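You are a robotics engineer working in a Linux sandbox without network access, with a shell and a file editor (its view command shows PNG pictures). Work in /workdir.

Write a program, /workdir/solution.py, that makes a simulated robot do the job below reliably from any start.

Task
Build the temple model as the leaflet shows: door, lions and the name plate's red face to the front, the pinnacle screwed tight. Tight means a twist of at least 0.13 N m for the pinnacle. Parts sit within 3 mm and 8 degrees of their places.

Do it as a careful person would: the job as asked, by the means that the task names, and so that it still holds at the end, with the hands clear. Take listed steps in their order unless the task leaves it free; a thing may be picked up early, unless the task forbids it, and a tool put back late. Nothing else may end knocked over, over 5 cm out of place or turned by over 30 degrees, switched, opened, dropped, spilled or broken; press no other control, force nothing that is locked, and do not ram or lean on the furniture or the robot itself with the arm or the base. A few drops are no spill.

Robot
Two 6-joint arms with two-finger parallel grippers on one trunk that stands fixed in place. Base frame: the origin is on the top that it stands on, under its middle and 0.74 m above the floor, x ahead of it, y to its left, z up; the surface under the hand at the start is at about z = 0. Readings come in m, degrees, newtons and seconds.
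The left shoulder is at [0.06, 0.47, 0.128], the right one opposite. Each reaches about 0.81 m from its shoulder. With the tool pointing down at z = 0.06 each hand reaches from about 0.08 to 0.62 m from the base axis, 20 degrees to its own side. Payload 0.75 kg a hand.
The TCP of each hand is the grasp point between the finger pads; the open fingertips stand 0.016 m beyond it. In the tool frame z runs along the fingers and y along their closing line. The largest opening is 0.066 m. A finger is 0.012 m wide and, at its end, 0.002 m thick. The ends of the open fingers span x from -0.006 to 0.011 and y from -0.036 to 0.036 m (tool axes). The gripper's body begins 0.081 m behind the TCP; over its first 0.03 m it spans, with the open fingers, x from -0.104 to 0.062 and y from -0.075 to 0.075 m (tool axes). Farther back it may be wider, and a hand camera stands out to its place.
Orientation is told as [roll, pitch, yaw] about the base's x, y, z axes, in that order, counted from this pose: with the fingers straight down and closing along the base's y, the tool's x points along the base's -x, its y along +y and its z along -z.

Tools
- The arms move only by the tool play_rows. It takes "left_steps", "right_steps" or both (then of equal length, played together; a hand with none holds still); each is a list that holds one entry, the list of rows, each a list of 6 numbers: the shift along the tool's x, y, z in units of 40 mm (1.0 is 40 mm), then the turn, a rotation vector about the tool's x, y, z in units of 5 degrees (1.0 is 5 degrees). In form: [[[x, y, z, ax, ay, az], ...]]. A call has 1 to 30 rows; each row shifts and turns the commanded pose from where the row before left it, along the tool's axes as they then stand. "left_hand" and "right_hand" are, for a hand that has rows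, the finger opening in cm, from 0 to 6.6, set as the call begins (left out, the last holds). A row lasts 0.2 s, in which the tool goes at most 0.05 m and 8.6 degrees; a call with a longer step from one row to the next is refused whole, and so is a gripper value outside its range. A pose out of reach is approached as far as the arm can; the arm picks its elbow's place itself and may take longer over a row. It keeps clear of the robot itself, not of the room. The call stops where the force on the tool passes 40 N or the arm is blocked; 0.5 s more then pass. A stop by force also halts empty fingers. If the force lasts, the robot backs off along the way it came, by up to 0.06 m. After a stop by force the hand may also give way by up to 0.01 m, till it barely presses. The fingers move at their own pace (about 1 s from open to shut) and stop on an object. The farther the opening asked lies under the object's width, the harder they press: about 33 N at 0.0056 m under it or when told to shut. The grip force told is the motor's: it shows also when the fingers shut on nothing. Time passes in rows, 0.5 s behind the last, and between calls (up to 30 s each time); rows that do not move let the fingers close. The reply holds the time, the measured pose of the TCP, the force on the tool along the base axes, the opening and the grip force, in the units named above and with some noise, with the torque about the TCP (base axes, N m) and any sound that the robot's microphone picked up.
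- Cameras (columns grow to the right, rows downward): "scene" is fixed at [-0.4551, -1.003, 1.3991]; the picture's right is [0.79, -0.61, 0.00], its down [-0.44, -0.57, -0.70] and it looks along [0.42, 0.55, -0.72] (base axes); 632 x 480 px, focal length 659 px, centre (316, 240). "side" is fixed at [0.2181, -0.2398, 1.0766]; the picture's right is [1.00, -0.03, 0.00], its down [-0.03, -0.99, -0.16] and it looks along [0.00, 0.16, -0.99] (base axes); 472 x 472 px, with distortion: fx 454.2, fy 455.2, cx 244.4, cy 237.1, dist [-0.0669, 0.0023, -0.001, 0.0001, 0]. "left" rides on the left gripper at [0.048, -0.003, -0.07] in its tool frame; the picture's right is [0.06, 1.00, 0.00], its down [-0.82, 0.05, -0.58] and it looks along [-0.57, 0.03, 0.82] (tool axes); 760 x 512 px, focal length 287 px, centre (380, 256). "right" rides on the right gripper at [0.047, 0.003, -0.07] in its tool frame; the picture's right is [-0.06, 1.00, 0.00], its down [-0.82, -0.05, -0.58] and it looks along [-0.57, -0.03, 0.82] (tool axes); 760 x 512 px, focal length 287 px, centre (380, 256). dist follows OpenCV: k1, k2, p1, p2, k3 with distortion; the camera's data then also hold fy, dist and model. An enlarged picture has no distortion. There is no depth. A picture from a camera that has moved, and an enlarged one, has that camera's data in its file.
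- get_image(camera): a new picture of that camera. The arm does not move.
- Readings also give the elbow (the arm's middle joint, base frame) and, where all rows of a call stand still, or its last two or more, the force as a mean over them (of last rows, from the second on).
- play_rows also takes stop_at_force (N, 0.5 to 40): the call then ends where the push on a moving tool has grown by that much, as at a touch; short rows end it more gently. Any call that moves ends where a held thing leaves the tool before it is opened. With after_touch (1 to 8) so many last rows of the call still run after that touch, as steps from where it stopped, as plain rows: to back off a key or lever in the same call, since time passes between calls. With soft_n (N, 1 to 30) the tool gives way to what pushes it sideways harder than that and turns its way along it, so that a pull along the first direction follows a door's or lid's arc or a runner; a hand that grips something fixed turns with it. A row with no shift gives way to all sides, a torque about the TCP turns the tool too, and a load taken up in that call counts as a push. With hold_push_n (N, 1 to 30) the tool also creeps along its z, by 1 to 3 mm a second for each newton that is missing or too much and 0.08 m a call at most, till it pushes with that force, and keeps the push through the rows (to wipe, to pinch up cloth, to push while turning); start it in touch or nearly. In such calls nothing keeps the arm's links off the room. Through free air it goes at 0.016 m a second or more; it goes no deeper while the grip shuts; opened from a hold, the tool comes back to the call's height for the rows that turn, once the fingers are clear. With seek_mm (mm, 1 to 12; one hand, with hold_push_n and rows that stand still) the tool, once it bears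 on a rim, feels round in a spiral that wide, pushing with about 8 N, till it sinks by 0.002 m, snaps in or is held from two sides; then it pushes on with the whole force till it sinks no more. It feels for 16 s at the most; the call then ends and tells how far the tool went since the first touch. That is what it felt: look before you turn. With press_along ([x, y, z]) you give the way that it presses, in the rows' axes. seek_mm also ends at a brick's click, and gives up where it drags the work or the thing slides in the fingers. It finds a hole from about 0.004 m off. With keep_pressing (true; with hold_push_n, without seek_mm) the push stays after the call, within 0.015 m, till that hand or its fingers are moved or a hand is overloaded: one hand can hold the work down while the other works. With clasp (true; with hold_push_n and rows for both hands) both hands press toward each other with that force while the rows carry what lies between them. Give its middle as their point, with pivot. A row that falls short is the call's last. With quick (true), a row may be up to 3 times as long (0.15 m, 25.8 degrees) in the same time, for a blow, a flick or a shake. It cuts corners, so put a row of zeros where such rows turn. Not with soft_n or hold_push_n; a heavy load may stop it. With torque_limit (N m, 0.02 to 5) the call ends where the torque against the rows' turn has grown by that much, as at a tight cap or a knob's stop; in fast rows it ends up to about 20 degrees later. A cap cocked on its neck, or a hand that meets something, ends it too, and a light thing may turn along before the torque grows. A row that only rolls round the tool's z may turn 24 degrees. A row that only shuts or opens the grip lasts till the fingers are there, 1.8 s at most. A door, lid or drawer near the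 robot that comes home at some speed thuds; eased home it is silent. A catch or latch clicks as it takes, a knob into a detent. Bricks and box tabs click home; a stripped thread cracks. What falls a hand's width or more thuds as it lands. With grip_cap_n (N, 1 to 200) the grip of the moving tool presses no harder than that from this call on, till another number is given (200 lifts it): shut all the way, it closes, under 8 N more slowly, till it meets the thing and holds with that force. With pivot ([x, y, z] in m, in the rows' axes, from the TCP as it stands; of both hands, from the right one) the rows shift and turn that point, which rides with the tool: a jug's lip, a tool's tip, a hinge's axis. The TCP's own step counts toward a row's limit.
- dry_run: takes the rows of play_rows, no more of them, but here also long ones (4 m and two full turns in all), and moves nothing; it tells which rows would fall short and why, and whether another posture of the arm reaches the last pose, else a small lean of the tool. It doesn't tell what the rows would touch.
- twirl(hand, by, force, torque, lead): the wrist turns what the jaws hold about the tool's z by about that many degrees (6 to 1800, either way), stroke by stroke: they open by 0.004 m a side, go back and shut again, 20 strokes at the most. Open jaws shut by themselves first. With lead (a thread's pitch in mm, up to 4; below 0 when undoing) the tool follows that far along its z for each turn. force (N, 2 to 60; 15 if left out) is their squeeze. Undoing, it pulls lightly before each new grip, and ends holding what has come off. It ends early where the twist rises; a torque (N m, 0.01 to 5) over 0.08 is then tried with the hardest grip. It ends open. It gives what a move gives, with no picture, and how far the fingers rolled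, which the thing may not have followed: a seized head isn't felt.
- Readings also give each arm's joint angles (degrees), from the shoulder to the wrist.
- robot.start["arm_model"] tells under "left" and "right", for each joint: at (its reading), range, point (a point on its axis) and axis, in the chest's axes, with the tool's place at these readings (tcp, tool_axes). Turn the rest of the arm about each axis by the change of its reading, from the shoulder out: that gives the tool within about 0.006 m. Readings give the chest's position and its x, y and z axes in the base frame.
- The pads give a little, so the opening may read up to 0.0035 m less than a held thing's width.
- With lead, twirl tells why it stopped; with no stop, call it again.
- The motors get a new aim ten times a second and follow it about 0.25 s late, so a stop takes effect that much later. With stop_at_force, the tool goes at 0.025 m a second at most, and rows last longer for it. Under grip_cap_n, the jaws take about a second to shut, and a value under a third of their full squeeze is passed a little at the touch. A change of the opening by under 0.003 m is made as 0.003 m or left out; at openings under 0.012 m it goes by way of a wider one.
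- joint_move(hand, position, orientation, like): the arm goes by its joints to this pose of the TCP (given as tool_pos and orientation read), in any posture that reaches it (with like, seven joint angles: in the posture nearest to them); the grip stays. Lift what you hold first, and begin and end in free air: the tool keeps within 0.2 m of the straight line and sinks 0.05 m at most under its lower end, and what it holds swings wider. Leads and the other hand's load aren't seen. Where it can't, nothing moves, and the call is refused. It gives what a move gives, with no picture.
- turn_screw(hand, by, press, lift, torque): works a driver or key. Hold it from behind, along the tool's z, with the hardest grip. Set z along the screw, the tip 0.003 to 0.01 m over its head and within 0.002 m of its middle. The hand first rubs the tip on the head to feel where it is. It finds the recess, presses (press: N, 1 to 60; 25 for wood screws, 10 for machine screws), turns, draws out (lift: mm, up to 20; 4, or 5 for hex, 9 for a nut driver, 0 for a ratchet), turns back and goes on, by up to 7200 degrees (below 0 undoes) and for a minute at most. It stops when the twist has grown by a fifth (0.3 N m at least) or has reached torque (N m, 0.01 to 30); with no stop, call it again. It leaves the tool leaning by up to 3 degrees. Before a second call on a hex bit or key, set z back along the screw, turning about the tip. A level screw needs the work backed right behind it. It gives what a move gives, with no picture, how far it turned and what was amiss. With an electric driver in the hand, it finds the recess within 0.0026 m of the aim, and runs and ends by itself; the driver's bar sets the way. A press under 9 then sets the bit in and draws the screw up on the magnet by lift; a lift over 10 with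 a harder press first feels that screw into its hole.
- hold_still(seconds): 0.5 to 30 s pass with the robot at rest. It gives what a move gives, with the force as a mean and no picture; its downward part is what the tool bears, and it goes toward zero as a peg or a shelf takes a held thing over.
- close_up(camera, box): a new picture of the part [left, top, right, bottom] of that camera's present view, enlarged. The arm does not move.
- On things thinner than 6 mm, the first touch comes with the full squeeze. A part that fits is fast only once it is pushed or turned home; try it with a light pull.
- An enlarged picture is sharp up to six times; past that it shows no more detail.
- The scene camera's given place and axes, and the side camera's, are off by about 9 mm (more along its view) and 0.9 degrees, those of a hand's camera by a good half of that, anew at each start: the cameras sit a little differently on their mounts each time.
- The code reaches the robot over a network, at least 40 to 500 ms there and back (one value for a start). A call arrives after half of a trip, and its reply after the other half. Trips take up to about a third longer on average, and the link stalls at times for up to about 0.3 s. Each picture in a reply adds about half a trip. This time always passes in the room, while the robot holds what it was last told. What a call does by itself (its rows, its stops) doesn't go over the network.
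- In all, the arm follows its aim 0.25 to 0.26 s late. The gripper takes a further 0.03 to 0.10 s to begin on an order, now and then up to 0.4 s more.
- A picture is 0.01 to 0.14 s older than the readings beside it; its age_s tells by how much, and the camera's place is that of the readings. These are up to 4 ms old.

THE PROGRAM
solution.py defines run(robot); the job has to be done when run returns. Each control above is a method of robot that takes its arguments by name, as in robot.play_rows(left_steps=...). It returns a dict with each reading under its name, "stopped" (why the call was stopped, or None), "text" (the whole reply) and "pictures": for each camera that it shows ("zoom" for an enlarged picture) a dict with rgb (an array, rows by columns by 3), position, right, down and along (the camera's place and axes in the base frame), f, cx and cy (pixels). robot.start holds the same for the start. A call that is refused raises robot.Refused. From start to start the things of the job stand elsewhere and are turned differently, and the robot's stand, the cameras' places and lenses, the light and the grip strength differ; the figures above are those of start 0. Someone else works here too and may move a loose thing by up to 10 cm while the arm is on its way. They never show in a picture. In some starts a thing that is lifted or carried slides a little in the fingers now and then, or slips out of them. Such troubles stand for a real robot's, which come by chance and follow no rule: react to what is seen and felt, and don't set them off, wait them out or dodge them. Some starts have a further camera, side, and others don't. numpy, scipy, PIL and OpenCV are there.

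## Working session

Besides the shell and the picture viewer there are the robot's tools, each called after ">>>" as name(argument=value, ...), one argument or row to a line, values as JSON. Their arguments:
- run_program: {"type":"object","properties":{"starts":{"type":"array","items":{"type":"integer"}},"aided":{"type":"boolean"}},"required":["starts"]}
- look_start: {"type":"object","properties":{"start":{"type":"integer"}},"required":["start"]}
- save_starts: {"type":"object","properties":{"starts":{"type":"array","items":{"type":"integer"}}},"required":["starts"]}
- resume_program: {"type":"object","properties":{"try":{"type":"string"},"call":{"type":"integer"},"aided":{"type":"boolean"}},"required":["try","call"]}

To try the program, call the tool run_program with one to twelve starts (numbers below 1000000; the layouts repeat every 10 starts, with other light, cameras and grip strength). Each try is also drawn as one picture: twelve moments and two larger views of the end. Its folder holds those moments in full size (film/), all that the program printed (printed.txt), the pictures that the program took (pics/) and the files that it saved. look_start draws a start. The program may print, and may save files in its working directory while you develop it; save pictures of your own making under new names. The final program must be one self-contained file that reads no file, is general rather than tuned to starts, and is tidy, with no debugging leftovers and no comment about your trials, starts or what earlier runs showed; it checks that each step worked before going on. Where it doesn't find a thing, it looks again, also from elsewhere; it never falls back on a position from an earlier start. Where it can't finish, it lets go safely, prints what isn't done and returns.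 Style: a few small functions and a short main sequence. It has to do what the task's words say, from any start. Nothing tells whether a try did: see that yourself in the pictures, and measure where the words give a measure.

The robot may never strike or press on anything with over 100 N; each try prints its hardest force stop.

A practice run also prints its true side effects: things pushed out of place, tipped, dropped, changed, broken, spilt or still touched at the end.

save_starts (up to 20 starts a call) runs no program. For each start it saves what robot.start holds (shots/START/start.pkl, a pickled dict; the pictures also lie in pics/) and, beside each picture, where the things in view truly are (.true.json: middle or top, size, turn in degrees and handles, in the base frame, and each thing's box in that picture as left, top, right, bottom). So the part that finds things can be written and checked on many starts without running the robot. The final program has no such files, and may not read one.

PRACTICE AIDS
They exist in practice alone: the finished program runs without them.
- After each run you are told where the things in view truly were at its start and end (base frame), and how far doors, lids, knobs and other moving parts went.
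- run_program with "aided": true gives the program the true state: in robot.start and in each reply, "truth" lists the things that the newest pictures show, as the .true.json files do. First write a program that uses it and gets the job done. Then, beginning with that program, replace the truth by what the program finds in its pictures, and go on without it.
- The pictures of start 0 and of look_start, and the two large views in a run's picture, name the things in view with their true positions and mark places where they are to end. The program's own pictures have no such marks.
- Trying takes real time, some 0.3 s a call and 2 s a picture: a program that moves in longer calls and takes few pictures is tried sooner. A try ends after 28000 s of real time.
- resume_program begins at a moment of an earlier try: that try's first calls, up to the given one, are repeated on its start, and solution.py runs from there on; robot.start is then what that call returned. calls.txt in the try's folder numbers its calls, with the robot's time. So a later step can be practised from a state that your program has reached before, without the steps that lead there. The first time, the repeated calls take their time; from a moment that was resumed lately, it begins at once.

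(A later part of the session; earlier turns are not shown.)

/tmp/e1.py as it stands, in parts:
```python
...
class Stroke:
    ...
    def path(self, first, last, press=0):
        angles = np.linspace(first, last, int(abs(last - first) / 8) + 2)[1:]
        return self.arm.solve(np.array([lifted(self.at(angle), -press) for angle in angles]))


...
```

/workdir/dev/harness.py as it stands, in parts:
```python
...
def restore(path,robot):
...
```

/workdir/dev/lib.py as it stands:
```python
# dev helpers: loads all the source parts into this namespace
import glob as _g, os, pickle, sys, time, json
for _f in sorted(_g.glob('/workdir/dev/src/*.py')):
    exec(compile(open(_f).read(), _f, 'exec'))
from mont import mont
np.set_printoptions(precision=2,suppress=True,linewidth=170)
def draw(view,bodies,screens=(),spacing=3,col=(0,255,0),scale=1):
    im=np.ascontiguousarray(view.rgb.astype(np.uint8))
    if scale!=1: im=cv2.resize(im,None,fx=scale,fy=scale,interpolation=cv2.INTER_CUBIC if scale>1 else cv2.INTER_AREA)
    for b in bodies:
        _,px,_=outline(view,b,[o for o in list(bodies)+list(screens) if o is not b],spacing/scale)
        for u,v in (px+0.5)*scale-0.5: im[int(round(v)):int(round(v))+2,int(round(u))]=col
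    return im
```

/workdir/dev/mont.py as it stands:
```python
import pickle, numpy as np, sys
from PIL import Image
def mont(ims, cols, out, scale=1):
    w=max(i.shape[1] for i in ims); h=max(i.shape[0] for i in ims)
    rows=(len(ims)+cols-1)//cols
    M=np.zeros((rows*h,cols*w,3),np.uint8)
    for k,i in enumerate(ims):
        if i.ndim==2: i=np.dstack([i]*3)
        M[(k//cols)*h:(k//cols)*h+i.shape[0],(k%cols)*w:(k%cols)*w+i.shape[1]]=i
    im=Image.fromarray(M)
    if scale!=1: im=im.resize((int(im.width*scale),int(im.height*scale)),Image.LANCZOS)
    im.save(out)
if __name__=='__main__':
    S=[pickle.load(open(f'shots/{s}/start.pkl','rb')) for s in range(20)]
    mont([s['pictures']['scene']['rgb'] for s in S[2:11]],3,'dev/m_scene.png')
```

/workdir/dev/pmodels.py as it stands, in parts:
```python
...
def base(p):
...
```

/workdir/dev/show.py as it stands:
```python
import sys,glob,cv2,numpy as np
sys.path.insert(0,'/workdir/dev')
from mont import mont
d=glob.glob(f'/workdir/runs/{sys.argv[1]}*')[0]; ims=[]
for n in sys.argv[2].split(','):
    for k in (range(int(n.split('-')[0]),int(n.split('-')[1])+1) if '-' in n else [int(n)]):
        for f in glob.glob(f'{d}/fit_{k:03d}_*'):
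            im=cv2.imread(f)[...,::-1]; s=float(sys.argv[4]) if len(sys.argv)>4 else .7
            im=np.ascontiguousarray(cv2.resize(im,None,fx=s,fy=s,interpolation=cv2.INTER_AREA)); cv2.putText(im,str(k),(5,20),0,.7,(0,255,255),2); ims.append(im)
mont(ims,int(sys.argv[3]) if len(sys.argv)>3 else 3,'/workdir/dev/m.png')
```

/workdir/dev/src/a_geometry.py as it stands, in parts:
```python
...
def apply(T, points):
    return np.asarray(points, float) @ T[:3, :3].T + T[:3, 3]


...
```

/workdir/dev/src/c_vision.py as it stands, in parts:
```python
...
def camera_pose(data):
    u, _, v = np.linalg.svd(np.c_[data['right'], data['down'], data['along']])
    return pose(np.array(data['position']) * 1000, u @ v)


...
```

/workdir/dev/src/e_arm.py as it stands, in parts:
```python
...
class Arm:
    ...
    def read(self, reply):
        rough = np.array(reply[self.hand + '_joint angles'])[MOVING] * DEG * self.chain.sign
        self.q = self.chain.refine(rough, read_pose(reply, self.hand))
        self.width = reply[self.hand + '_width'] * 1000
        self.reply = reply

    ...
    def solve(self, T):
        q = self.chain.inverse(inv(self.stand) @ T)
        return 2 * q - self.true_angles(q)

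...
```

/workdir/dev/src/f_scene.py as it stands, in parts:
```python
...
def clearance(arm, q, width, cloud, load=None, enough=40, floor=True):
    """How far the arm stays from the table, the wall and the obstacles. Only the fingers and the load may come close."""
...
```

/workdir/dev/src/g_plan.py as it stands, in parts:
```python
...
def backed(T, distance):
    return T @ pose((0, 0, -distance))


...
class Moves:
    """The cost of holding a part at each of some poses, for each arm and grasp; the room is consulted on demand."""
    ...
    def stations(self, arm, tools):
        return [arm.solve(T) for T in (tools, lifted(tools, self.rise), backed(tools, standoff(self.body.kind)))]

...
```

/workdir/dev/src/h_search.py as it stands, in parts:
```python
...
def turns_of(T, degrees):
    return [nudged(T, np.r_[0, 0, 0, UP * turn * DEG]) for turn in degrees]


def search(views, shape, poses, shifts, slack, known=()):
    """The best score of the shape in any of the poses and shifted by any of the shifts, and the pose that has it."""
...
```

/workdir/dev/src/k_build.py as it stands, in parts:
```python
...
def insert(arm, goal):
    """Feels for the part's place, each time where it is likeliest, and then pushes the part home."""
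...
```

```bash
cd /workdir/dev; cat > d1.py <<'EOF'
import sys,os
os.makedirs('/tmp/w',exist_ok=True); os.chdir('/tmp/w'); sys.path.insert(0,'/workdir/dev')
exec(open('/workdir/dev/lib.py').read()); exec(open('/workdir/dev/harness.py').read())
print=builtins.print
class NoRobot: pass
def load(path):
    import re
    return restore(path,NoRobot())
EOF
cat > /tmp/t.py <<'EOF'
exec(open('/workdir/dev/d1.py').read())
scene=load('/workdir/runs/019_start35/ck_459.pkl')
body=[b for b in scene.things if b.kind is PINNACLE][0]
seat=STEPS[-1][1]; kind=PINNACLE
seats=turns_of(seat, range(0, 360, 30))
there=Moves(scene,body,[scene.base.T@T for T in seats],kind.goes_in+22)
here=Moves(scene,body,[body.T],25)
L=np.r_[0,LEANS,-LEANS]
print(L)
for a in (0,1):
    print(there.cost[a].min(0).reshape(12,-1).min(0).round(1))
    print(here.cost[a].min(0).reshape(12,-1).min(0).round(1))
a=1; arm=scene.arms[1]
for l in range(23):
    g=l; p=there.cost[a,:,g].argmin()
    if np.isinf(there.cost[a,p,g]): continue
    cloud=there.clouds[a]; width=23
    at, above, near = there.stations(arm, there.poses[p] @ there.grasps[g])
    own = apply(there.poses[p], kind.shape.cloud)
    print(L[l],there.cost[a,p,g].round(1),clearance(arm, at, width + 10, np.vstack([cloud, np.c_[own, np.zeros(len(own))]])),clearance(arm, at, width + 10, cloud),[clearance(arm, q, width + 12, cloud[cloud[:, 2] > there.poses[p][2, 3] + 8], floor=False) for q in (at, above, near)], at/DEG)
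EOF
export OMP_NUM_THREADS=1 OPENBLAS_NUM_THREADS=1; python /tmp/t.py
```

```text
[   0    5   10   17   25   35   44   52   60   70   90  107   -5  -10  -17  -25  -35  -44  -52  -60  -70  -90 -107]
[inf inf inf inf inf 1.4 2.2 3.  4.  inf inf inf inf inf inf inf 1.4 2.2 3.  4.  inf inf inf]
[inf inf inf inf inf inf inf inf inf inf inf inf inf inf inf inf inf inf inf inf inf inf inf]
[inf inf inf 0.3 0.7 1.4 2.2 3.  4.  inf inf inf inf inf 0.3 0.7 1.4 2.2 3.  4.  inf inf inf]
[inf inf inf inf 0.7 1.4 2.2 3.  4.  inf inf inf inf inf inf 1.5 1.4 2.5 3.2 4.7 inf inf inf]
17 0.3 4.918353988429219 5.209060716269956 [40, 40, 40] [  55.93   21.55   57.57   -4.5    85.23 -149.55]
25 0.7 4.65501924814988 4.65501924814988 [40, 40, 40] [  57.74   14.89   69.82   -9.11   72.98 -146.08]
35 1.4 4.498563844643757 4.498563844643757 [40, 40, 40] [  59.87    9.03   81.6   -16.75   59.49 -139.71]
44 2.2 4.0549206126793855 4.0549206126793855 [40, 40, 40] [  61.8     5.1    90.88  -26.73   48.59 -130.59]
52 3.0 4.38294012179157 4.38294012179157 [40, 40, 40] [  63.42    2.7    98.23  -39.58   40.53 -118.36]
60 4.0 4.308441340306302 4.308441340306302 [40, 40, 40] [  64.88    1.38  104.76  -57.39   35.14 -101.03]
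-17 0.3 4.114979361025622 4.114979361025622 [40, 40, 40] [51.99 20.17 59.73  5.22 82.79 -2.96]
-25 0.7 4.65497728384565 4.65497728384565 [40, 40, 40] [57.39 16.01 67.69 -8.92 73.89 33.35]
-35 1.4 3.9820001826257254 3.9820001826257254 [40, 40, 40] [ 59.52   9.88  79.78 -16.38  60.28  39.54]
-44 2.2 3.90550474903198 3.90550474903198 [40, 40, 40] [ 61.45   5.72  89.28 -26.09  49.28  48.38]
-52 3.0 3.4899352835768127 3.4899352835768127 [40, 40, 40] [ 63.1    3.1   96.8  -38.59  41.08  60.25]
-60 4.0 3.9616969008537914 3.9616969008537914 [40, 40, 40] [ 64.6    1.56 103.51 -55.99  35.44  77.15]
```

```bash
cd /workdir; ls shots/5/pics; cat > /tmp/t.py <<'EOF'
exec(open('/workdir/dev/d1.py').read())
scene=load('/workdir/runs/019_start35/ck_459.pkl')
body=[b for b in scene.things if b.kind is PINNACLE][0]
here=Moves(scene,body,[body.T],25)
L=np.r_[0,LEANS,-LEANS]; kind=PINNACLE
a=1; arm=scene.arms[1]
for g in range(len(here.grasps)):
    p=0
    if np.isinf(here.cost[a,p,g]): continue
    cloud=here.clouds[a]; width=23
    at, above, near = here.stations(arm, here.poses[p] @ here.grasps[g])
    own = apply(here.poses[p], kind.shape.cloud)
    print(g//23,L[g%23],here.cost[a,p,g].round(1),round(clearance(arm, at, width + 10, np.vstack([cloud, np.c_[own, np.zeros(len(own))]])),1),round(clearance(arm, at, width + 10, cloud[cloud[:,3]==0]),1),np.array([clearance(arm, q, width + 12, cloud[cloud[:, 2] > here.poses[p][2, 3] + 8], floor=False) for q in (at, above, near)]), at/DEG)
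T=body.T@here.grasps[0]
for g in range(0,len(here.grasps),23): print(arm.solve(body.T@here.grasps[g])/DEG, arm.solve(backed(body.T@here.grasps[g],60))/DEG)
print(arm.chain.limits/DEG, arm.chain.bend/DEG)
EOF
export OMP_NUM_THREADS=1 OPENBLAS_NUM_THREADS=1; python /tmp/t.py
python -c "
import cv2
a=cv2.imread('/workdir/shots/5/pics/000_scene.png'); cv2.imwrite('/workdir/dev/m.png',cv2.resize(a[220:480,200:560],None,fx=3,fy=3,interpolation=cv2.INTER_CUBIC))"
```

```text
000_left.json
000_left.png
000_left.true.json
000_right.json
000_right.png
000_right.true.json
000_scene.json
000_scene.png
000_scene.true.json
000_side.json
000_side.png
000_side.true.json
0 25 0.7 -29.0 1.8 [40 40 40] [ 24.57  -9.66 150.85  18.07  60.79  26.16]
0 35 1.4 -25.9 1.8 [40 40 40] [ 20.34  -1.08 146.57  20.11  66.78  20.51]
0 44 2.2 -23.5 1.7 [40 40 40] [ 17.64   6.64 142.77  21.22  72.18  16.93]
0 52 3.0 -21.8 -16.9 [40 40 40] [ 15.89  13.44 139.47  21.88  76.95  14.51]
0 60 4.0 -37.5 -37.5 [40 40 40] [ 14.61  20.14 136.28  22.37  81.68  12.57]
1 25 0.7 -10.7 1.8 [40 40 40] [ 36.68  -6.41 147.26   9.81  63.18  13.8 ]
1 35 1.4 -19.9 1.8 [40 40 40] [ 34.91   2.13 142.14  10.69  69.79  11.53]
1 44 2.2 -30.6 1.7 [40 40 40] [ 33.79   9.65 137.75  11.19  75.7   10.1 ]
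1 52 3.0 -20.5 -16.9 [40 40 40] [ 33.05  16.19 134.06  11.52  80.89   9.15]
1 60 4.0 -37.5 -37.5 [40 40 40] [ 32.52  22.6  130.57  11.8   86.     8.38]
2 25 0.7 0.2 1.8 [40 40 40] [ 49.09  -5.68 146.41   1.51  63.76   1.5 ]
2 35 1.4 -9.6 1.8 [40 40 40] [ 49.53   2.86 141.09   1.29  70.53   2.06]
2 44 2.2 -21.5 1.7 [40 40 40] [ 49.81  10.34 136.56   1.16  76.57   2.41]
2 52 3.0 -16.9 -16.9 [40.   40.   15.46] [ 49.99  16.84 132.77   1.08  81.86   2.65]
2 60 4.0 -37.5 -37.5 [17.27 38.92  2.  ] [ 50.12  23.19 129.21   1.01  87.06   2.84]
3 25 0.7 -22.2 1.8 [40 40 40] [ 61.42  -7.41 148.4   -6.78  62.41 -10.8 ]
3 35 1.4 -30.6 1.8 [40 40 40] [ 64.14   1.14 143.54  -8.11  68.81  -7.27]
3 44 2.2 -26.9 1.7 [40 40 40] [ 65.86   8.71 139.34  -8.86  74.56  -5.05]
3 52 3.0 -25.8 -16.9 [18.62 40.   15.99] [ 66.98  15.32 135.77  -9.34  79.61  -3.55]
3 60 4.0 -37.5 -37.5 [30.2  20.47  7.9 ] [ 67.8   21.81 132.38  -9.72  84.6   -2.36]
4 35 1.4 -23.9 1.8 [40 40 40] [ 78.67  -3.11 149.22 -17.56  65.1  -15.96]
4 44 2.2 -18.1 1.7 [40 40 40] [ 82.11   4.79 145.76 -18.9   70.2  -11.27]
4 52 3.0 -16.9 -16.9 [40 40 40] [ 84.34  11.8  142.69 -19.66  74.72  -8.1 ]
4 60 4.0 -37.5 -37.5 [40 40 40] [ 85.98  18.73 139.66 -20.17  79.24  -5.57]
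5 60 4.0 -47.8 -37.5 [40 40 40] [105.42  14.63 150.15 -30.24  72.17  -5.49]
5 -52 3.2 -29.1 -4.4 [40 40 40] [  -1.39    7.35  148.92   32.43   71.78 -161.74]
5 -60 4.7 -29.1 -18.4 [40 40 40] [  -3.78   14.85  146.17   32.85   75.89 -165.45]
6 -35 1.4 -25.9 1.5 [40 40 40] [  20.93   -2.5   147.27   20.37   67.38 -158.91]
6 -44 2.5 -23.5 1.4 [40 40 40] [  18.07    5.24  143.45   21.45   72.79 -162.62]
6 -52 3.7 -21.8 -4.4 [40 40 40] [  16.2    12.07  140.14   22.08   77.57 -165.12]
6 -60 5.0 -20.0 -18.4 [40 40 40] [  14.84   18.8   136.92   22.54   82.32 -167.11]
7 -25 1.5 -4.9 1.6 [40 40 40] [  37.04   -7.85  148.11    9.94   63.73 -165.87]
7 -35 2.6 -10.4 1.5 [40 40 40] [  35.16    0.74  142.96   10.81   70.34 -168.24]
7 -44 3.6 -18.3 1.4 [40 40 40] [  33.96    8.29  138.53   11.3    76.26 -169.72]
9 -25 2.0 -16.8 1.6 [40 40 40] [ 60.88  -8.84 149.2   -6.97  62.96 168.69]
10 -35 1.8 -23.9 1.5 [40 40 40] [ 77.91  -4.54 149.83 -17.87  65.71 163.28]
10 -44 3.3 -18.1 1.4 [40 40 40] [ 81.57   3.35 146.39 -19.18  70.85 168.14]
11 44 2.2 -29.1 1.7 [40 40 40] [  1.14   1.37 151.05  31.29  66.95  22.1 ]
11 52 3.0 -29.1 -16.9 [40 40 40] [ -1.94   8.88 148.37  32.14  71.04  17.56]
11 60 4.0 -37.5 -37.5 [40 40 40] [ -4.18  16.35 145.6   32.62  75.14  13.96]
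[ 46.58 -29.4  161.25   3.19  47.71  57.93] [ 46.58 -40.05 153.23   3.19  66.42  57.93]
[ 46.58 -29.4  161.25   3.19  47.71  27.93] [ 46.58 -40.05 153.23   3.19  66.42  27.93]
[ 46.58 -29.4  161.25   3.19  47.71  -2.07] [ 46.58 -40.05 153.23   3.19  66.42  -2.07]
[ 46.58 -29.4  161.25   3.19  47.71 -32.07] [ 46.58 -40.05 153.23   3.19  66.42 -32.07]
[ 46.58 -29.4  161.25   3.19  47.71 -62.07] [ 46.58 -40.05 153.23   3.19  66.42 -62.07]
[ 46.58 -29.4  161.25   3.19  47.71 -92.07] [ 46.58 -40.05 153.23   3.19  66.42 -92.07]
[  46.58  -29.4   161.25    3.19   47.71 -122.07] [  46.58  -40.05  153.23    3.19   66.42 -122.07]
[  46.58  -29.4   161.25    3.19   47.71 -152.07] [  46.58  -40.05  153.23    3.19   66.42 -152.07]
[ 46.58 -29.4  161.25   3.19  47.71 177.93] [ 46.58 -40.05 153.23   3.19  66.42 177.93]
[ 46.58 -29.4  161.25   3.19  47.71 147.93] [ 46.58 -40.05 153.23   3.19  66.42 147.93]
[ 46.58 -29.4  161.25   3.19  47.71 117.93] [ 46.58 -40.05 153.23   3.19  66.42 117.93]
[ 46.58 -29.4  161.25   3.19  47.71  87.93] [ 46.58 -40.05 153.23   3.19  66.42  87.93]
[[-175.  175.]
 [-104.   70.]
 [   2.  178.]
 [-175.  175.]
 [-105.  126.]
 [-175.  175.]] 11.216179402212918
```

View /workdir/dev/m.png

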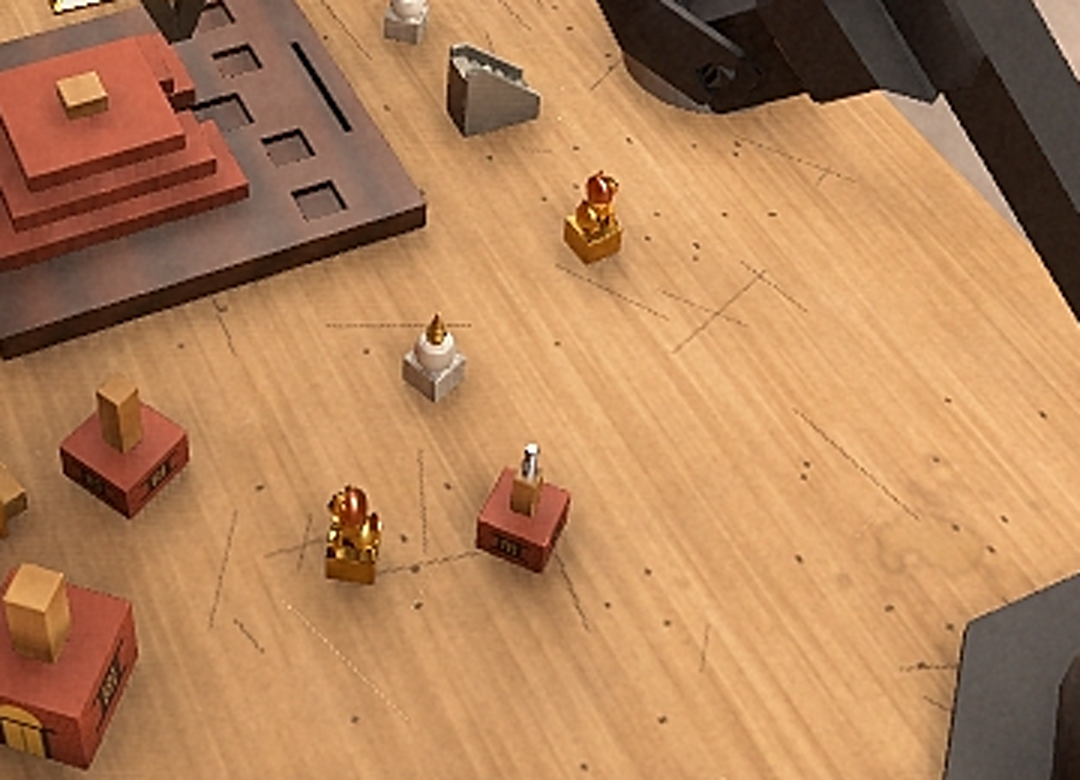

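```bash
cd /workdir; cat > /tmp/t.py <<'EOF'
exec(open('/workdir/dev/d1.py').read())
ims=[]
for n,cam in ((5,'scene'),(0,'scene'),(5,'side'),(3,'scene')):
    st=pickle.load(open(f'/workdir/shots/{n}/start.pkl','rb'))
    d=st['pictures'][cam]; im=cv2.resize(np.asarray(d['rgb']),None,fx=1.5,fy=1.5,interpolation=cv2.INTER_CUBIC)
    C=inv(camera_pose(d))
    def pr(P):
        L=apply(C,P); return (L[:,:2]/L[:,2:]*d['f']+(d['cx'],d['cy']))*1.5
    a=np.linspace(0,2*np.pi,60)
    for y in (-470,470):
        for r,z,c in ((115,0,(0,255,0)),(75,20,(255,0,0)),(60,90,(0,0,255))):
            cv2.polylines(im,[pr(np.c_[60+r*np.cos(a),y+r*np.sin(a),z+0*a]).astype(np.int32)],False,c,1)
    ims.append(im)
mont(ims,2,'/workdir/dev/m.png')
EOF
python /tmp/t.py
```

```text
(no output)
```

View /workdir/dev/m.png

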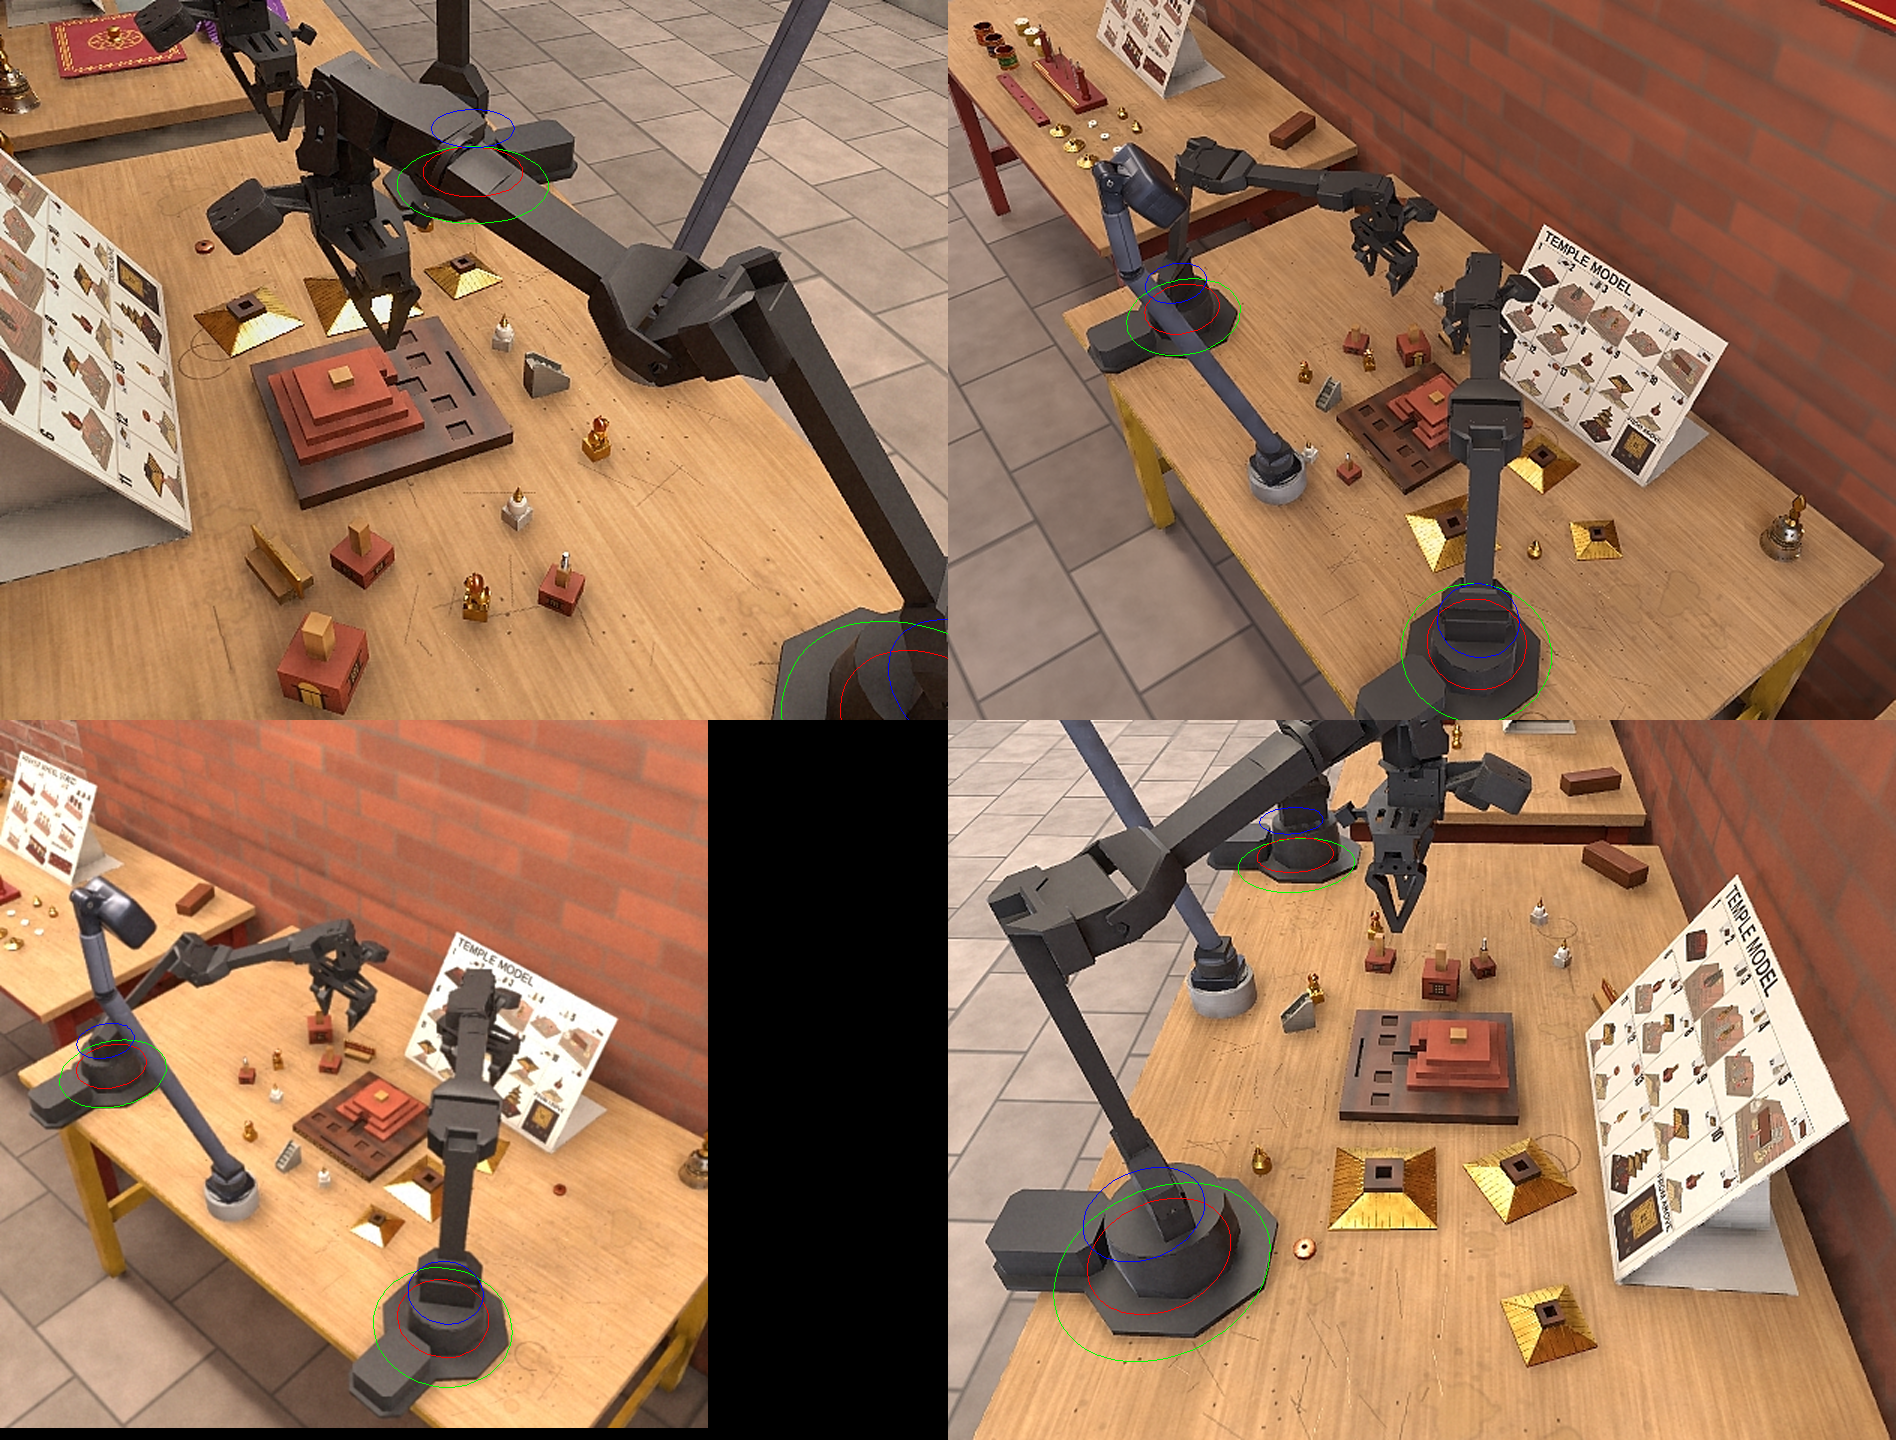

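```bash
cd /workdir/dev; python show.py 019_start31 66,67,69,70,71,81 3 0.8; sed -n 214,226p /workdir/runs/019_start31/calls.txt | cut -c1-400; ls /workdir/runs/019_start31 | grep -v fit_ | grep -v view_
```

```text
214 386.9 s close_up
215 389.4 s play_rows
216 390.5 s play_rows
217 391.7 s play_rows
218 392.9 s play_rows
219 394.5 s play_rows
220 395.8 s play_rows
221 396.6 s play_rows
222 397.6 s play_rows
223 399.7 s play_rows
224 399.7 s close_up
225 401.2 s play_rows
226 408.2 s play_rows
calls.txt
ck_116.pkl
ck_138.pkl
ck_163.pkl
ck_200.pkl
ck_287.pkl
ck_320.pkl
ck_343.pkl
ck_387.pkl
ck_407.pkl
ck_430.pkl
ck_452.pkl
ck_479.pkl
ck_523.pkl
ck_77.pkl
ck_94.pkl
film
film.png
log.txt
pics
printed.txt
solution.py
```

View /workdir/dev/m.png

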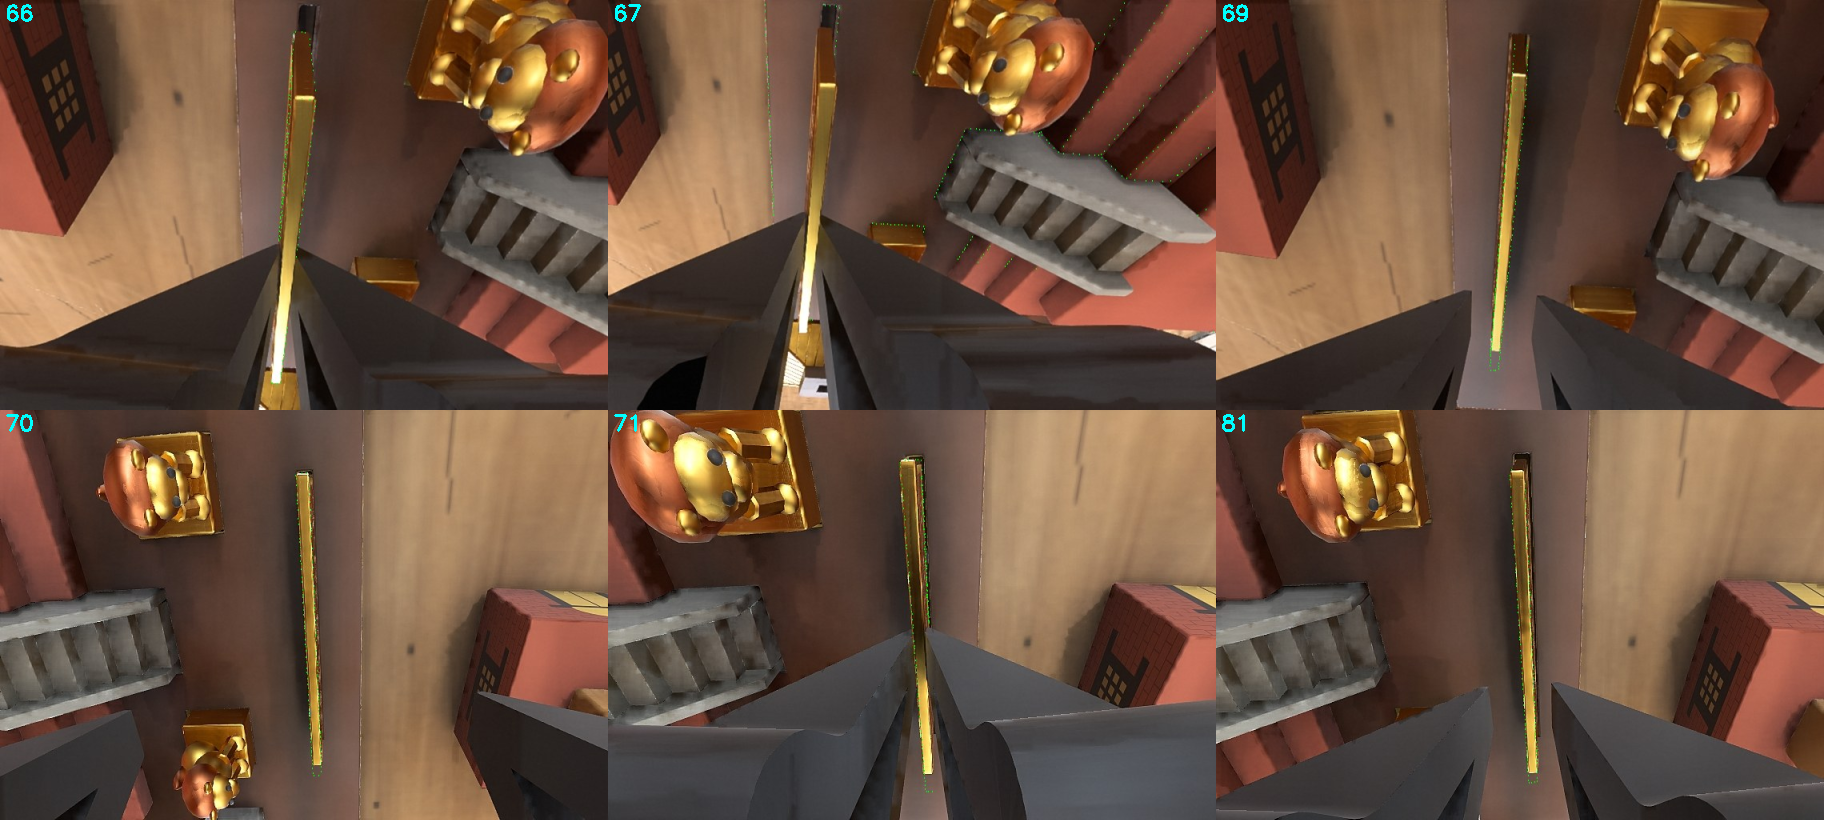

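```bash
cd /workdir/dev; cat > st1.py <<'EOF'
import sys,glob,re,collections,numpy as np
M=collections.defaultdict(list)
for d in sorted(glob.glob(f'/workdir/runs/{sys.argv[1]}*')):
    for l in open(d+'/log.txt'):
        m=re.search(r'fit \d+ (\w+) (\w+) \w+ m=([\d.]+)',l)
        if m: M[m[1],m[2]].append(float(m[3]))
for k in sorted(M):
    if k[0]==sys.argv[2]: print(k,len(M[k]),np.percentile(M[k],[0,10,25,50,75,100]).round(2))
EOF
python st1.py 019 look_at_load; grep -h " enter\| down" /workdir/runs/019_start3[357]/log.txt | cut -c1-110 | head -120; sed -n '/CHECKPOINT.*step 5/,/no free way/p' /workdir/runs/019_start37/log.txt | tail -22 | cut -c1-170
```

```text
('look_at_load', 'ground_storey') 10 [0.71 0.73 0.75 0.78 0.82 0.88]
('look_at_load', 'large_roof') 10 [0.71 0.73 0.74 0.8  0.85 0.89]
('look_at_load', 'lion') 36 [0.34 0.48 0.51 0.64 0.68 0.78]
('look_at_load', 'lotus_ring') 8 [0.58 0.61 0.64 0.72 0.74 0.79]
('look_at_load', 'middle_roof') 9 [0.48 0.57 0.66 0.78 0.85 0.88]
('look_at_load', 'middle_storey') 18 [0.58 0.64 0.7  0.72 0.78 0.87]
('look_at_load', 'name_plate') 22 [0.58 0.74 0.81 0.86 0.88 0.9 ]
('look_at_load', 'pinnacle') 10 [0.67 0.74 0.76 0.8  0.87 0.91]
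('look_at_load', 'small_roof') 9 [0.72 0.72 0.74 0.8  0.88 0.9 ]
('look_at_load', 'stair') 12 [0.49 0.55 0.55 0.65 0.76 0.81]
('look_at_load', 'stupa') 26 [0.61 0.66 0.68 0.72 0.75 0.8 ]
('look_at_load', 'top_storey') 18 [0.64 0.74 0.8  0.82 0.82 0.83]
[91 t=210 r=224]  enter [ 0.   -0.8  -8.03 -0.36  0.15  0.23] F [0.4, 0.0, 4.2]
[92 t=213 r=226]  down [ 0.96  0.36 -0.17 -0.01 -0.19  0.09] [-0.5, -1.3, 16.3]
[112 t=249 r=250]  enter [-0.84 -0.6  -5.77  0.32  0.13  0.11] F [1.4, 2.6, 10.9]
[113 t=251 r=251]  down [0.07 0.45 0.12 0.42 0.04 0.2 ] [-4.3, -9.4, 13.2]
[158 t=343 r=310]  enter [ 1.05  3.33  2.42 -0.85 -1.79  0.09] F [-2.7, -5.2, 38.6]
[172 t=364 r=328]  enter [ 1.24  2.5   2.14  0.97 -1.47  0.3 ] F [-4.9, -5.6, 38.2]
[179 t=375 r=337]  enter [ 1.36  2.34  2.5   0.74 -0.75  0.07] F [1.3, 1.0, 4.4]
[193 t=396 r=354]  enter [1.36 2.21 2.41 0.7  1.05 0.42] F [-11.2, -15.0, 32.0]
[198 t=404 r=362]  enter [1.3  2.56 2.56 0.71 0.05 0.19] F [-3.8, -7.3, 30.3]
[212 t=425 r=380]  enter [ 1.55  2.42  2.86 -0.23  0.19  0.12] F [-2.6, -3.1, 0.5]
[217 t=433 r=387]  enter [ 1.46  2.47  2.89  0.92 -0.2  -0.01] F [-4.1, -8.3, 34.5]
[226 t=447 r=400]  enter [ 1.02  2.32  3.33  0.71 -0.12  0.01] F [-11.5, -15.7, 32.1]
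[231 t=455 r=407]  enter [0.95 2.32 3.44 1.34 0.13 0.3 ] F [-2.0, -2.1, 0.2]
[245 t=476 r=424]  enter [1.01 2.13 3.62 2.06 0.24 0.1 ] F [-7.0, -11.4, 26.1]
[275 t=525 r=457]  enter [-0.05 -0.49 -5.63 -0.24  0.12  0.17] F [1.3, -0.1, 16.1]
[276 t=526 r=458]  down [ 0.61  0.61 -0.35  0.17  0.04 -0.02] [-2.7, -2.9, 19.3]
[307 t=582 r=490]  enter [ 0.08  0.9  -4.44  0.48 -0.31  0.08] F [3.8, -8.8, 8.0]
[308 t=584 r=492]  down [ 0.65 -0.49  0.85 -0.32 -0.22  0.13] [-0.6, 2.2, 10.4]
[342 t=657 r=536]  enter [ 0.1  -1.11 -5.74 -0.03  0.17 -0.02] F [-0.1, -1.4, 9.7]
[343 t=658 r=537]  down [ 0.42 -0.83 -0.58  0.29 -0.23 -0.31] [-0.1, -3.3, 20.0]
[390 t=751 r=599]  enter [-0.15  0.79 -0.96 -0.13 -1.23 -0.09] F [-1.1, -3.7, 21.1]
[398 t=764 r=609]  enter [-0.32  0.24 -1.56  0.   -0.19  0.18] F [-1.0, -2.0, 19.7]
[404 t=773 r=618]  enter [ 0.61  0.13 -7.19 -0.51 -0.16  0.17] F [1.1, 1.6, 4.4]
[405 t=774 r=620]  down [ 1.1   0.14 -4.44  0.19  0.09  0.01] [1.7, 3.0, 4.7]
[433 t=823 r=652]  enter [-0.39 -0.6  -9.55  0.12  0.06 -0.06] F [1.4, 2.2, 4.3]
[434 t=825 r=654]  down [ 0.17 -0.14  0.04  0.33 -0.12 -0.06] [0.4, -1.6, 17.4]
[462 t=874 r=685]  enter [-0.2  -0.25 -9.75 -0.22  0.03 -0.08] F [-0.1, 0.3, 2.6]
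[463 t=876 r=688]  down [-0.63 -0.41  0.58  0.11 -0.03  0.03] [1.0, 1.3, 17.4]
[525 t=998 r=759]  enter [-0.01  0.12 -8.32 -0.7   0.67 -0.04] F [3.2, 3.3, 4.5]
[526 t=1000 r=761]  down [ 0.09  0.44  0.21  0.45 -0.37 -0.  ] [9.0, 10.9, 6.3]
[91 t=203 r=224]  enter [-0.08 -0.41 -9.06 -0.36  0.28 -0.28] F [1.6, 2.0, 4.3]
[92 t=205 r=226]  down [ 1.08  0.31 -0.41  0.22 -0.19 -0.02] [1.6, 2.7, 14.3]
[111 t=241 r=248]  enter [-0.03  0.08 -5.13  0.12  0.29 -0.16] F [4.1, -6.0, 10.4]
[112 t=242 r=250]  down [ 0.19 -0.28  0.56 -0.36 -0.24 -0.03] [1.4, -1.1, 16.0]
[139 t=290 r=281]  enter [ 0.32 -0.65 -5.16  0.39  0.09  0.22] F [4.1, -9.8, 12.5]
[140 t=291 r=282]  down [ 0.58 -0.66  0.91 -0.2  -0.2   0.03] [7.7, -19.5, 2.0]
[158 t=323 r=301]  enter [ 0.14 -0.5  -5.41  0.24  0.2  -0.  ] F [2.2, -4.2, 12.7]
[159 t=324 r=303]  down [ 0.5  -1.03  0.41 -0.26 -0.21 -0.01] [0.0, 2.4, 13.8]
[177 t=360 r=324]  enter [-0.55 -0.95 -5.53 -0.23  0.2  -0.15] F [-0.7, -2.0, 10.9]
[178 t=361 r=326]  down [ 0.17  0.06  0.44  0.15 -0.02 -0.13] [-0.8, -0.6, 19.5]
[199 t=400 r=352]  enter [-0.31 -0.36 -8.69  0.04  0.37 -0.2 ] F [4.0, -12.8, 10.9]
[200 t=402 r=354]  down [-0.02 -0.82 -2.17 -0.35 -0.26 -0.09] [5.8, -19.3, 1.2]
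[224 t=451 r=385]  enter [-0.02  0.32 -6.43  0.19 -0.06  0.01] F [4.5, -5.8, 1.4]
[225 t=452 r=386]  down [ 0.19 -0.9   1.   -0.52 -0.05  0.02] [7.2, -9.8, 11.1]
[247 t=496 r=413]  enter [-0.09 -0.16 -6.1  -0.3   0.1  -0.07] F [12.0, 16.2, 2.3]
[248 t=499 r=416]  down [ 0.27  0.38  0.71  0.28 -0.13  0.24] [8.0, 10.0, 10.6]
[272 t=555 r=449]  enter [ 0.36 -0.81 -2.06 -0.13 -0.06 -0.11] F [9.7, -14.6, 5.9]
[277 t=562 r=455]  enter [-0.   -0.7  -8.69  0.03  0.11  0.05] F [13.7, -16.7, 3.9]
[278 t=564 r=457]  down [-0.05 -0.29  1.08 -0.67 -0.32 -0.  ] [8.5, -11.4, 3.1]
[299 t=613 r=486]  enter [ 0.11  0.25 -5.02 -0.4   0.26 -0.06] F [5.9, 6.7, 0.4]
[300 t=616 r=488]  down [-0.24  0.12  1.09  0.26 -0.22  0.05] [10.2, 11.9, 6.9]
[329 t=669 r=520]  enter [-0.34 -0.48 -2.6   0.57  0.37 -0.05] F [1.9, -2.4, -2.3]
[343 t=688 r=535]  enter [ 0.29 -0.62 -2.96  0.05  0.12  0.05] F [6.1, -9.4, 3.4]
[349 t=697 r=542]  enter [-0.05 -0.51 -2.49 -0.01 -0.   -0.55] F [1.8, -2.0, -2.1]
[363 t=716 r=555]  enter [ 0.26 -0.85 -2.75 -0.11 -0.03 -0.18] F [11.4, -16.3, 6.8]
[367 t=722 r=559]  enter [ 0.33 -0.89 -2.82 -0.27  0.14 -0.03] F [14.7, -20.2, 9.6]
[374 t=733 r=567]  enter [ 0.43 -0.77 -2.41 -0.23  0.14 -0.03] F [12.3, -16.0, 5.9]
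[380 t=741 r=573]  enter [ 0.44 -0.76 -2.88 -0.71 -0.28 -0.1 ] F [14.6, -20.0, 8.2]
[384 t=747 r=578]  enter [ 0.54 -0.27 -1.18 -0.33 -0.12  0.27] F [1.3, -0.5, -3.8]
[395 t=763 r=588]  enter [ 0.01  0.08 -4.95  0.85  0.55 -0.27] F [4.7, -7.3, -1.2]
[396 t=765 r=590]  down [ 0.24  1.06 -0.05 -0.15 -0.04  0.12] [14.4, -19.6, 6.7]
[420 t=822 r=625]  enter [ 0.13  0.3  -7.22 -0.63  0.74 -0.16] F [14.8, 16.5, 7.8]
[421 t=824 r=628]  down [-0.08 -0.36 -0.61  0.1   0.05  0.06] [13.0, 14.3, 8.5]
[454 t=890 r=671]  enter [-0.82 -2.06 -7.35 -1.58  1.49 -0.24] F [14.3, 18.6, 9.0]
[455 t=892 r=675]  down [-0.88 -2.07  0.75  0.36 -0.29 -0.21] [12.1, 15.9, 10.1]
[97 t=203 r=223]  enter [-0.41  0.76 -6.59 -0.3  -0.23  0.18] F [-0.5, 1.0, 0.0]
[98 t=206 r=225]  down [-0.55  0.62  0.51 -0.11 -0.13 -0.  ] [1.5, -6.6, 13.7]
[122 t=250 r=251]  enter [ 0.27  0.3  -5.16 -0.37 -0.03 -0.09] F [1.7, 3.5, 11.1]
[123 t=252 r=253]  down [ 0.45  0.64  0.8   0.41 -0.09  0.26] [1.4, 3.8, 9.2]
[141 t=286 r=274]  enter [-0.29  0.82 -5.26  0.02  0.16  0.22] F [0.2, 2.0, 6.6]
[142 t=288 r=275]  down [ 0.02 -0.33  0.44 -0.09  0.15  0.12] [-5.1, 13.2, 7.5]
[172 t=336 r=305]  enter [-0.31  0.74 -5.02 -0.01  0.31 -0.27] F [-0.4, -1.8, 9.4]
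[173 t=338 r=306]  down [-0.08  0.46  0.96 -0.01  0.03  0.13] [1.3, -1.5, 13.5]
[194 t=374 r=330]  enter [-0.47 -0.37 -5.26 -0.    0.8  -0.03] F [1.7, -3.4, 10.5]
[195 t=375 r=331]  down [-0.34 -0.43  0.63 -0.21  0.07  0.1 ] [4.9, -10.2, 7.8]
[217 t=412 r=358]  enter [-0.05  0.74 -8.46 -0.17  0.05  0.23] F [-0.8, 2.0, 6.5]
[218 t=413 r=359]  down [-0.15  0.56 -2.77  0.22  0.05  0.01] [-5.3, 17.1, 1.1]
[258 t=494 r=410]  enter [-0.09  0.73 -9.52  0.3   0.22  0.32] F [0.8, -1.3, 3.4]
[259 t=495 r=411]  down [ 0.3  -0.44  0.81 -0.29  0.13  0.3 ] [2.9, 0.0, 13.6]
[280 t=539 r=437]  enter [-0.85 -0.6  -4.29 -0.1  -0.24  0.03] F [8.4, 11.8, 1.4]
[281 t=542 r=440]  down [-1.21  0.23  0.95  0.09  0.06  0.1 ] [5.9, 6.4, 13.1]
[327 t=623 r=491]  enter [-0.45 -0.35 -6.2   0.18 -0.72 -0.16] F [7.8, 8.9, 1.8]
[328 t=625 r=493]  down [ 0.21  0.12  0.29  0.44 -0.2  -0.07] [-8.6, -10.7, 2.6]
[351 t=669 r=521]  enter [-0.32 -0.09 -7.58 -0.28 -0.12  0.32] F [10.8, 12.5, 4.5]
[352 t=672 r=525]  down [-0.63  0.01  1.32  0.43 -0.51  0.23] [7.3, 9.3, 9.4]
[385 t=736 r=564]  enter [-0.11 -0.1  -2.78 -0.24 -0.03  0.07] F [12.7, -16.3, 4.9]
[392 t=745 r=571]  enter [-0.29 -0.21 -2.32 -0.29  0.38 -0.05] F [14.1, -17.2, 5.4]
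[406 t=764 r=584]  enter [ 0.61 -0.32 -6.54  0.9   0.67 -0.16] F [4.7, -5.6, -1.8]
[407 t=766 r=586]  down [ 0.25  1.67  0.48 -0.38 -0.5   0.24] [12.8, -16.1, 6.2]
[467 t=896 r=668]  enter [ -0.3    0.17 -11.41   0.68  -0.15  -0.21] F [13.8, 17.0, 8.3]
[468 t=898 r=670]  down [ 0.83 -0.34 -0.22  0.76 -0.59  0.04] [11.3, 14.6, 11.0]
[496 t=943 r=703]  enter [ 0.58  0.91 -9.82 -0.28  0.46 -0.21] F [9.6, 10.2, 1.6]
[497 t=945 r=705]  down [ 0.06 -0.23  0.54  0.44 -0.39 -0.02] [11.1, 11.5, 9.0]
[526 t=995 r=740]  enter [-0.21  0.11 -4.97 -0.27 -0.13 -0.03] F [9.9, 12.2, 6.4]
[527 t=996 r=742]  down [ 0.21 -0.4  -0.34  0.64 -0.3  -0.06] [9.3, 11.5, 8.4]
[273 t=524 r=428]   fit 78 look_at_load large_roof right m=0.73 [-0.1  -0.38  0.07  0.09 -0.06  0.29]
[275 t=532 r=433]   go right 1 [369. -56. 194.]
[276 t=532 r=433]   fit 79 look_at_load large_roof right m=0.78 [ 0.1  -0.09  0.05 -0.25  0.07  0.08]
[279 t=537 r=436]   settle True 2 [ 0.06  0.06 -0.29 -0.15  0.54  0.02]
[280 t=539 r=437]  enter [-0.85 -0.6  -4.29 -0.1  -0.24  0.03] F [8.4, 11.8, 1.4]
[281 t=542 r=440]  down [-1.21  0.23  0.95  0.09  0.06  0.1 ] [5.9, 6.4, 13.1]
[283 t=544 r=442]   grip 56.2 -> 56.300000000000004 0.0
[285 t=546 r=444]   fit 80 measure large_roof right m=0.76 [ 0.14 -0.43 -0.26 -0.56  0.13 -0.26]
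[285 t=546 r=444]   measure large_roof [ 0.14 -0.43 -0.26 -0.56  0.13 -0.26]
[285 t=546 r=444] SEAT large roof True [-0.94 -0.08  0.38 -0.24  0.11 -0.12]
[285 t=546 r=444] CHECKPOINT 285 step 7 large roof
[285 t=546 r=444] PLAN middle storey [ 64. 140.  -0.] ('right', 'lean', 10, array([369., -53., 123.]), True)
[286 t=554 r=447]   go right 1 [367. -51. 198.]
[287 t=554 r=448]   fit 81 measure large_roof right m=0.75 [-0.11  0.18  0.1   0.21  0.01  0.07]
[287 t=554 r=448]   measure large_roof [-0.11  0.18  0.1   0.21  0.01  0.07]
[288 t=558 r=450]   go right 1 [ 58. 129. 120.]
[289 t=558 r=451]   fit 82 measure middle_storey right m=0.71 [ 0.02  0.11 -0.48 -0.14 -0.26 -0.09]
[289 t=558 r=451]   measure middle_storey [ 0.02  0.11 -0.48 -0.14 -0.26 -0.09]
[292 t=564 r=453]   settle True 2 [-0.5  -0.28 -0.47 -0.16  0.02 -0.17]
[294 t=567 r=454]   grip 0 -> 12.7 33.1
[295 t=567 r=455]   fit 83 look_at_load middle_storey right m=0.58 [ 0.09  0.09 -0.    0.11 -0.25 -0.02]
[296 t=569 r=457] PRINT no free way for the right arm
```

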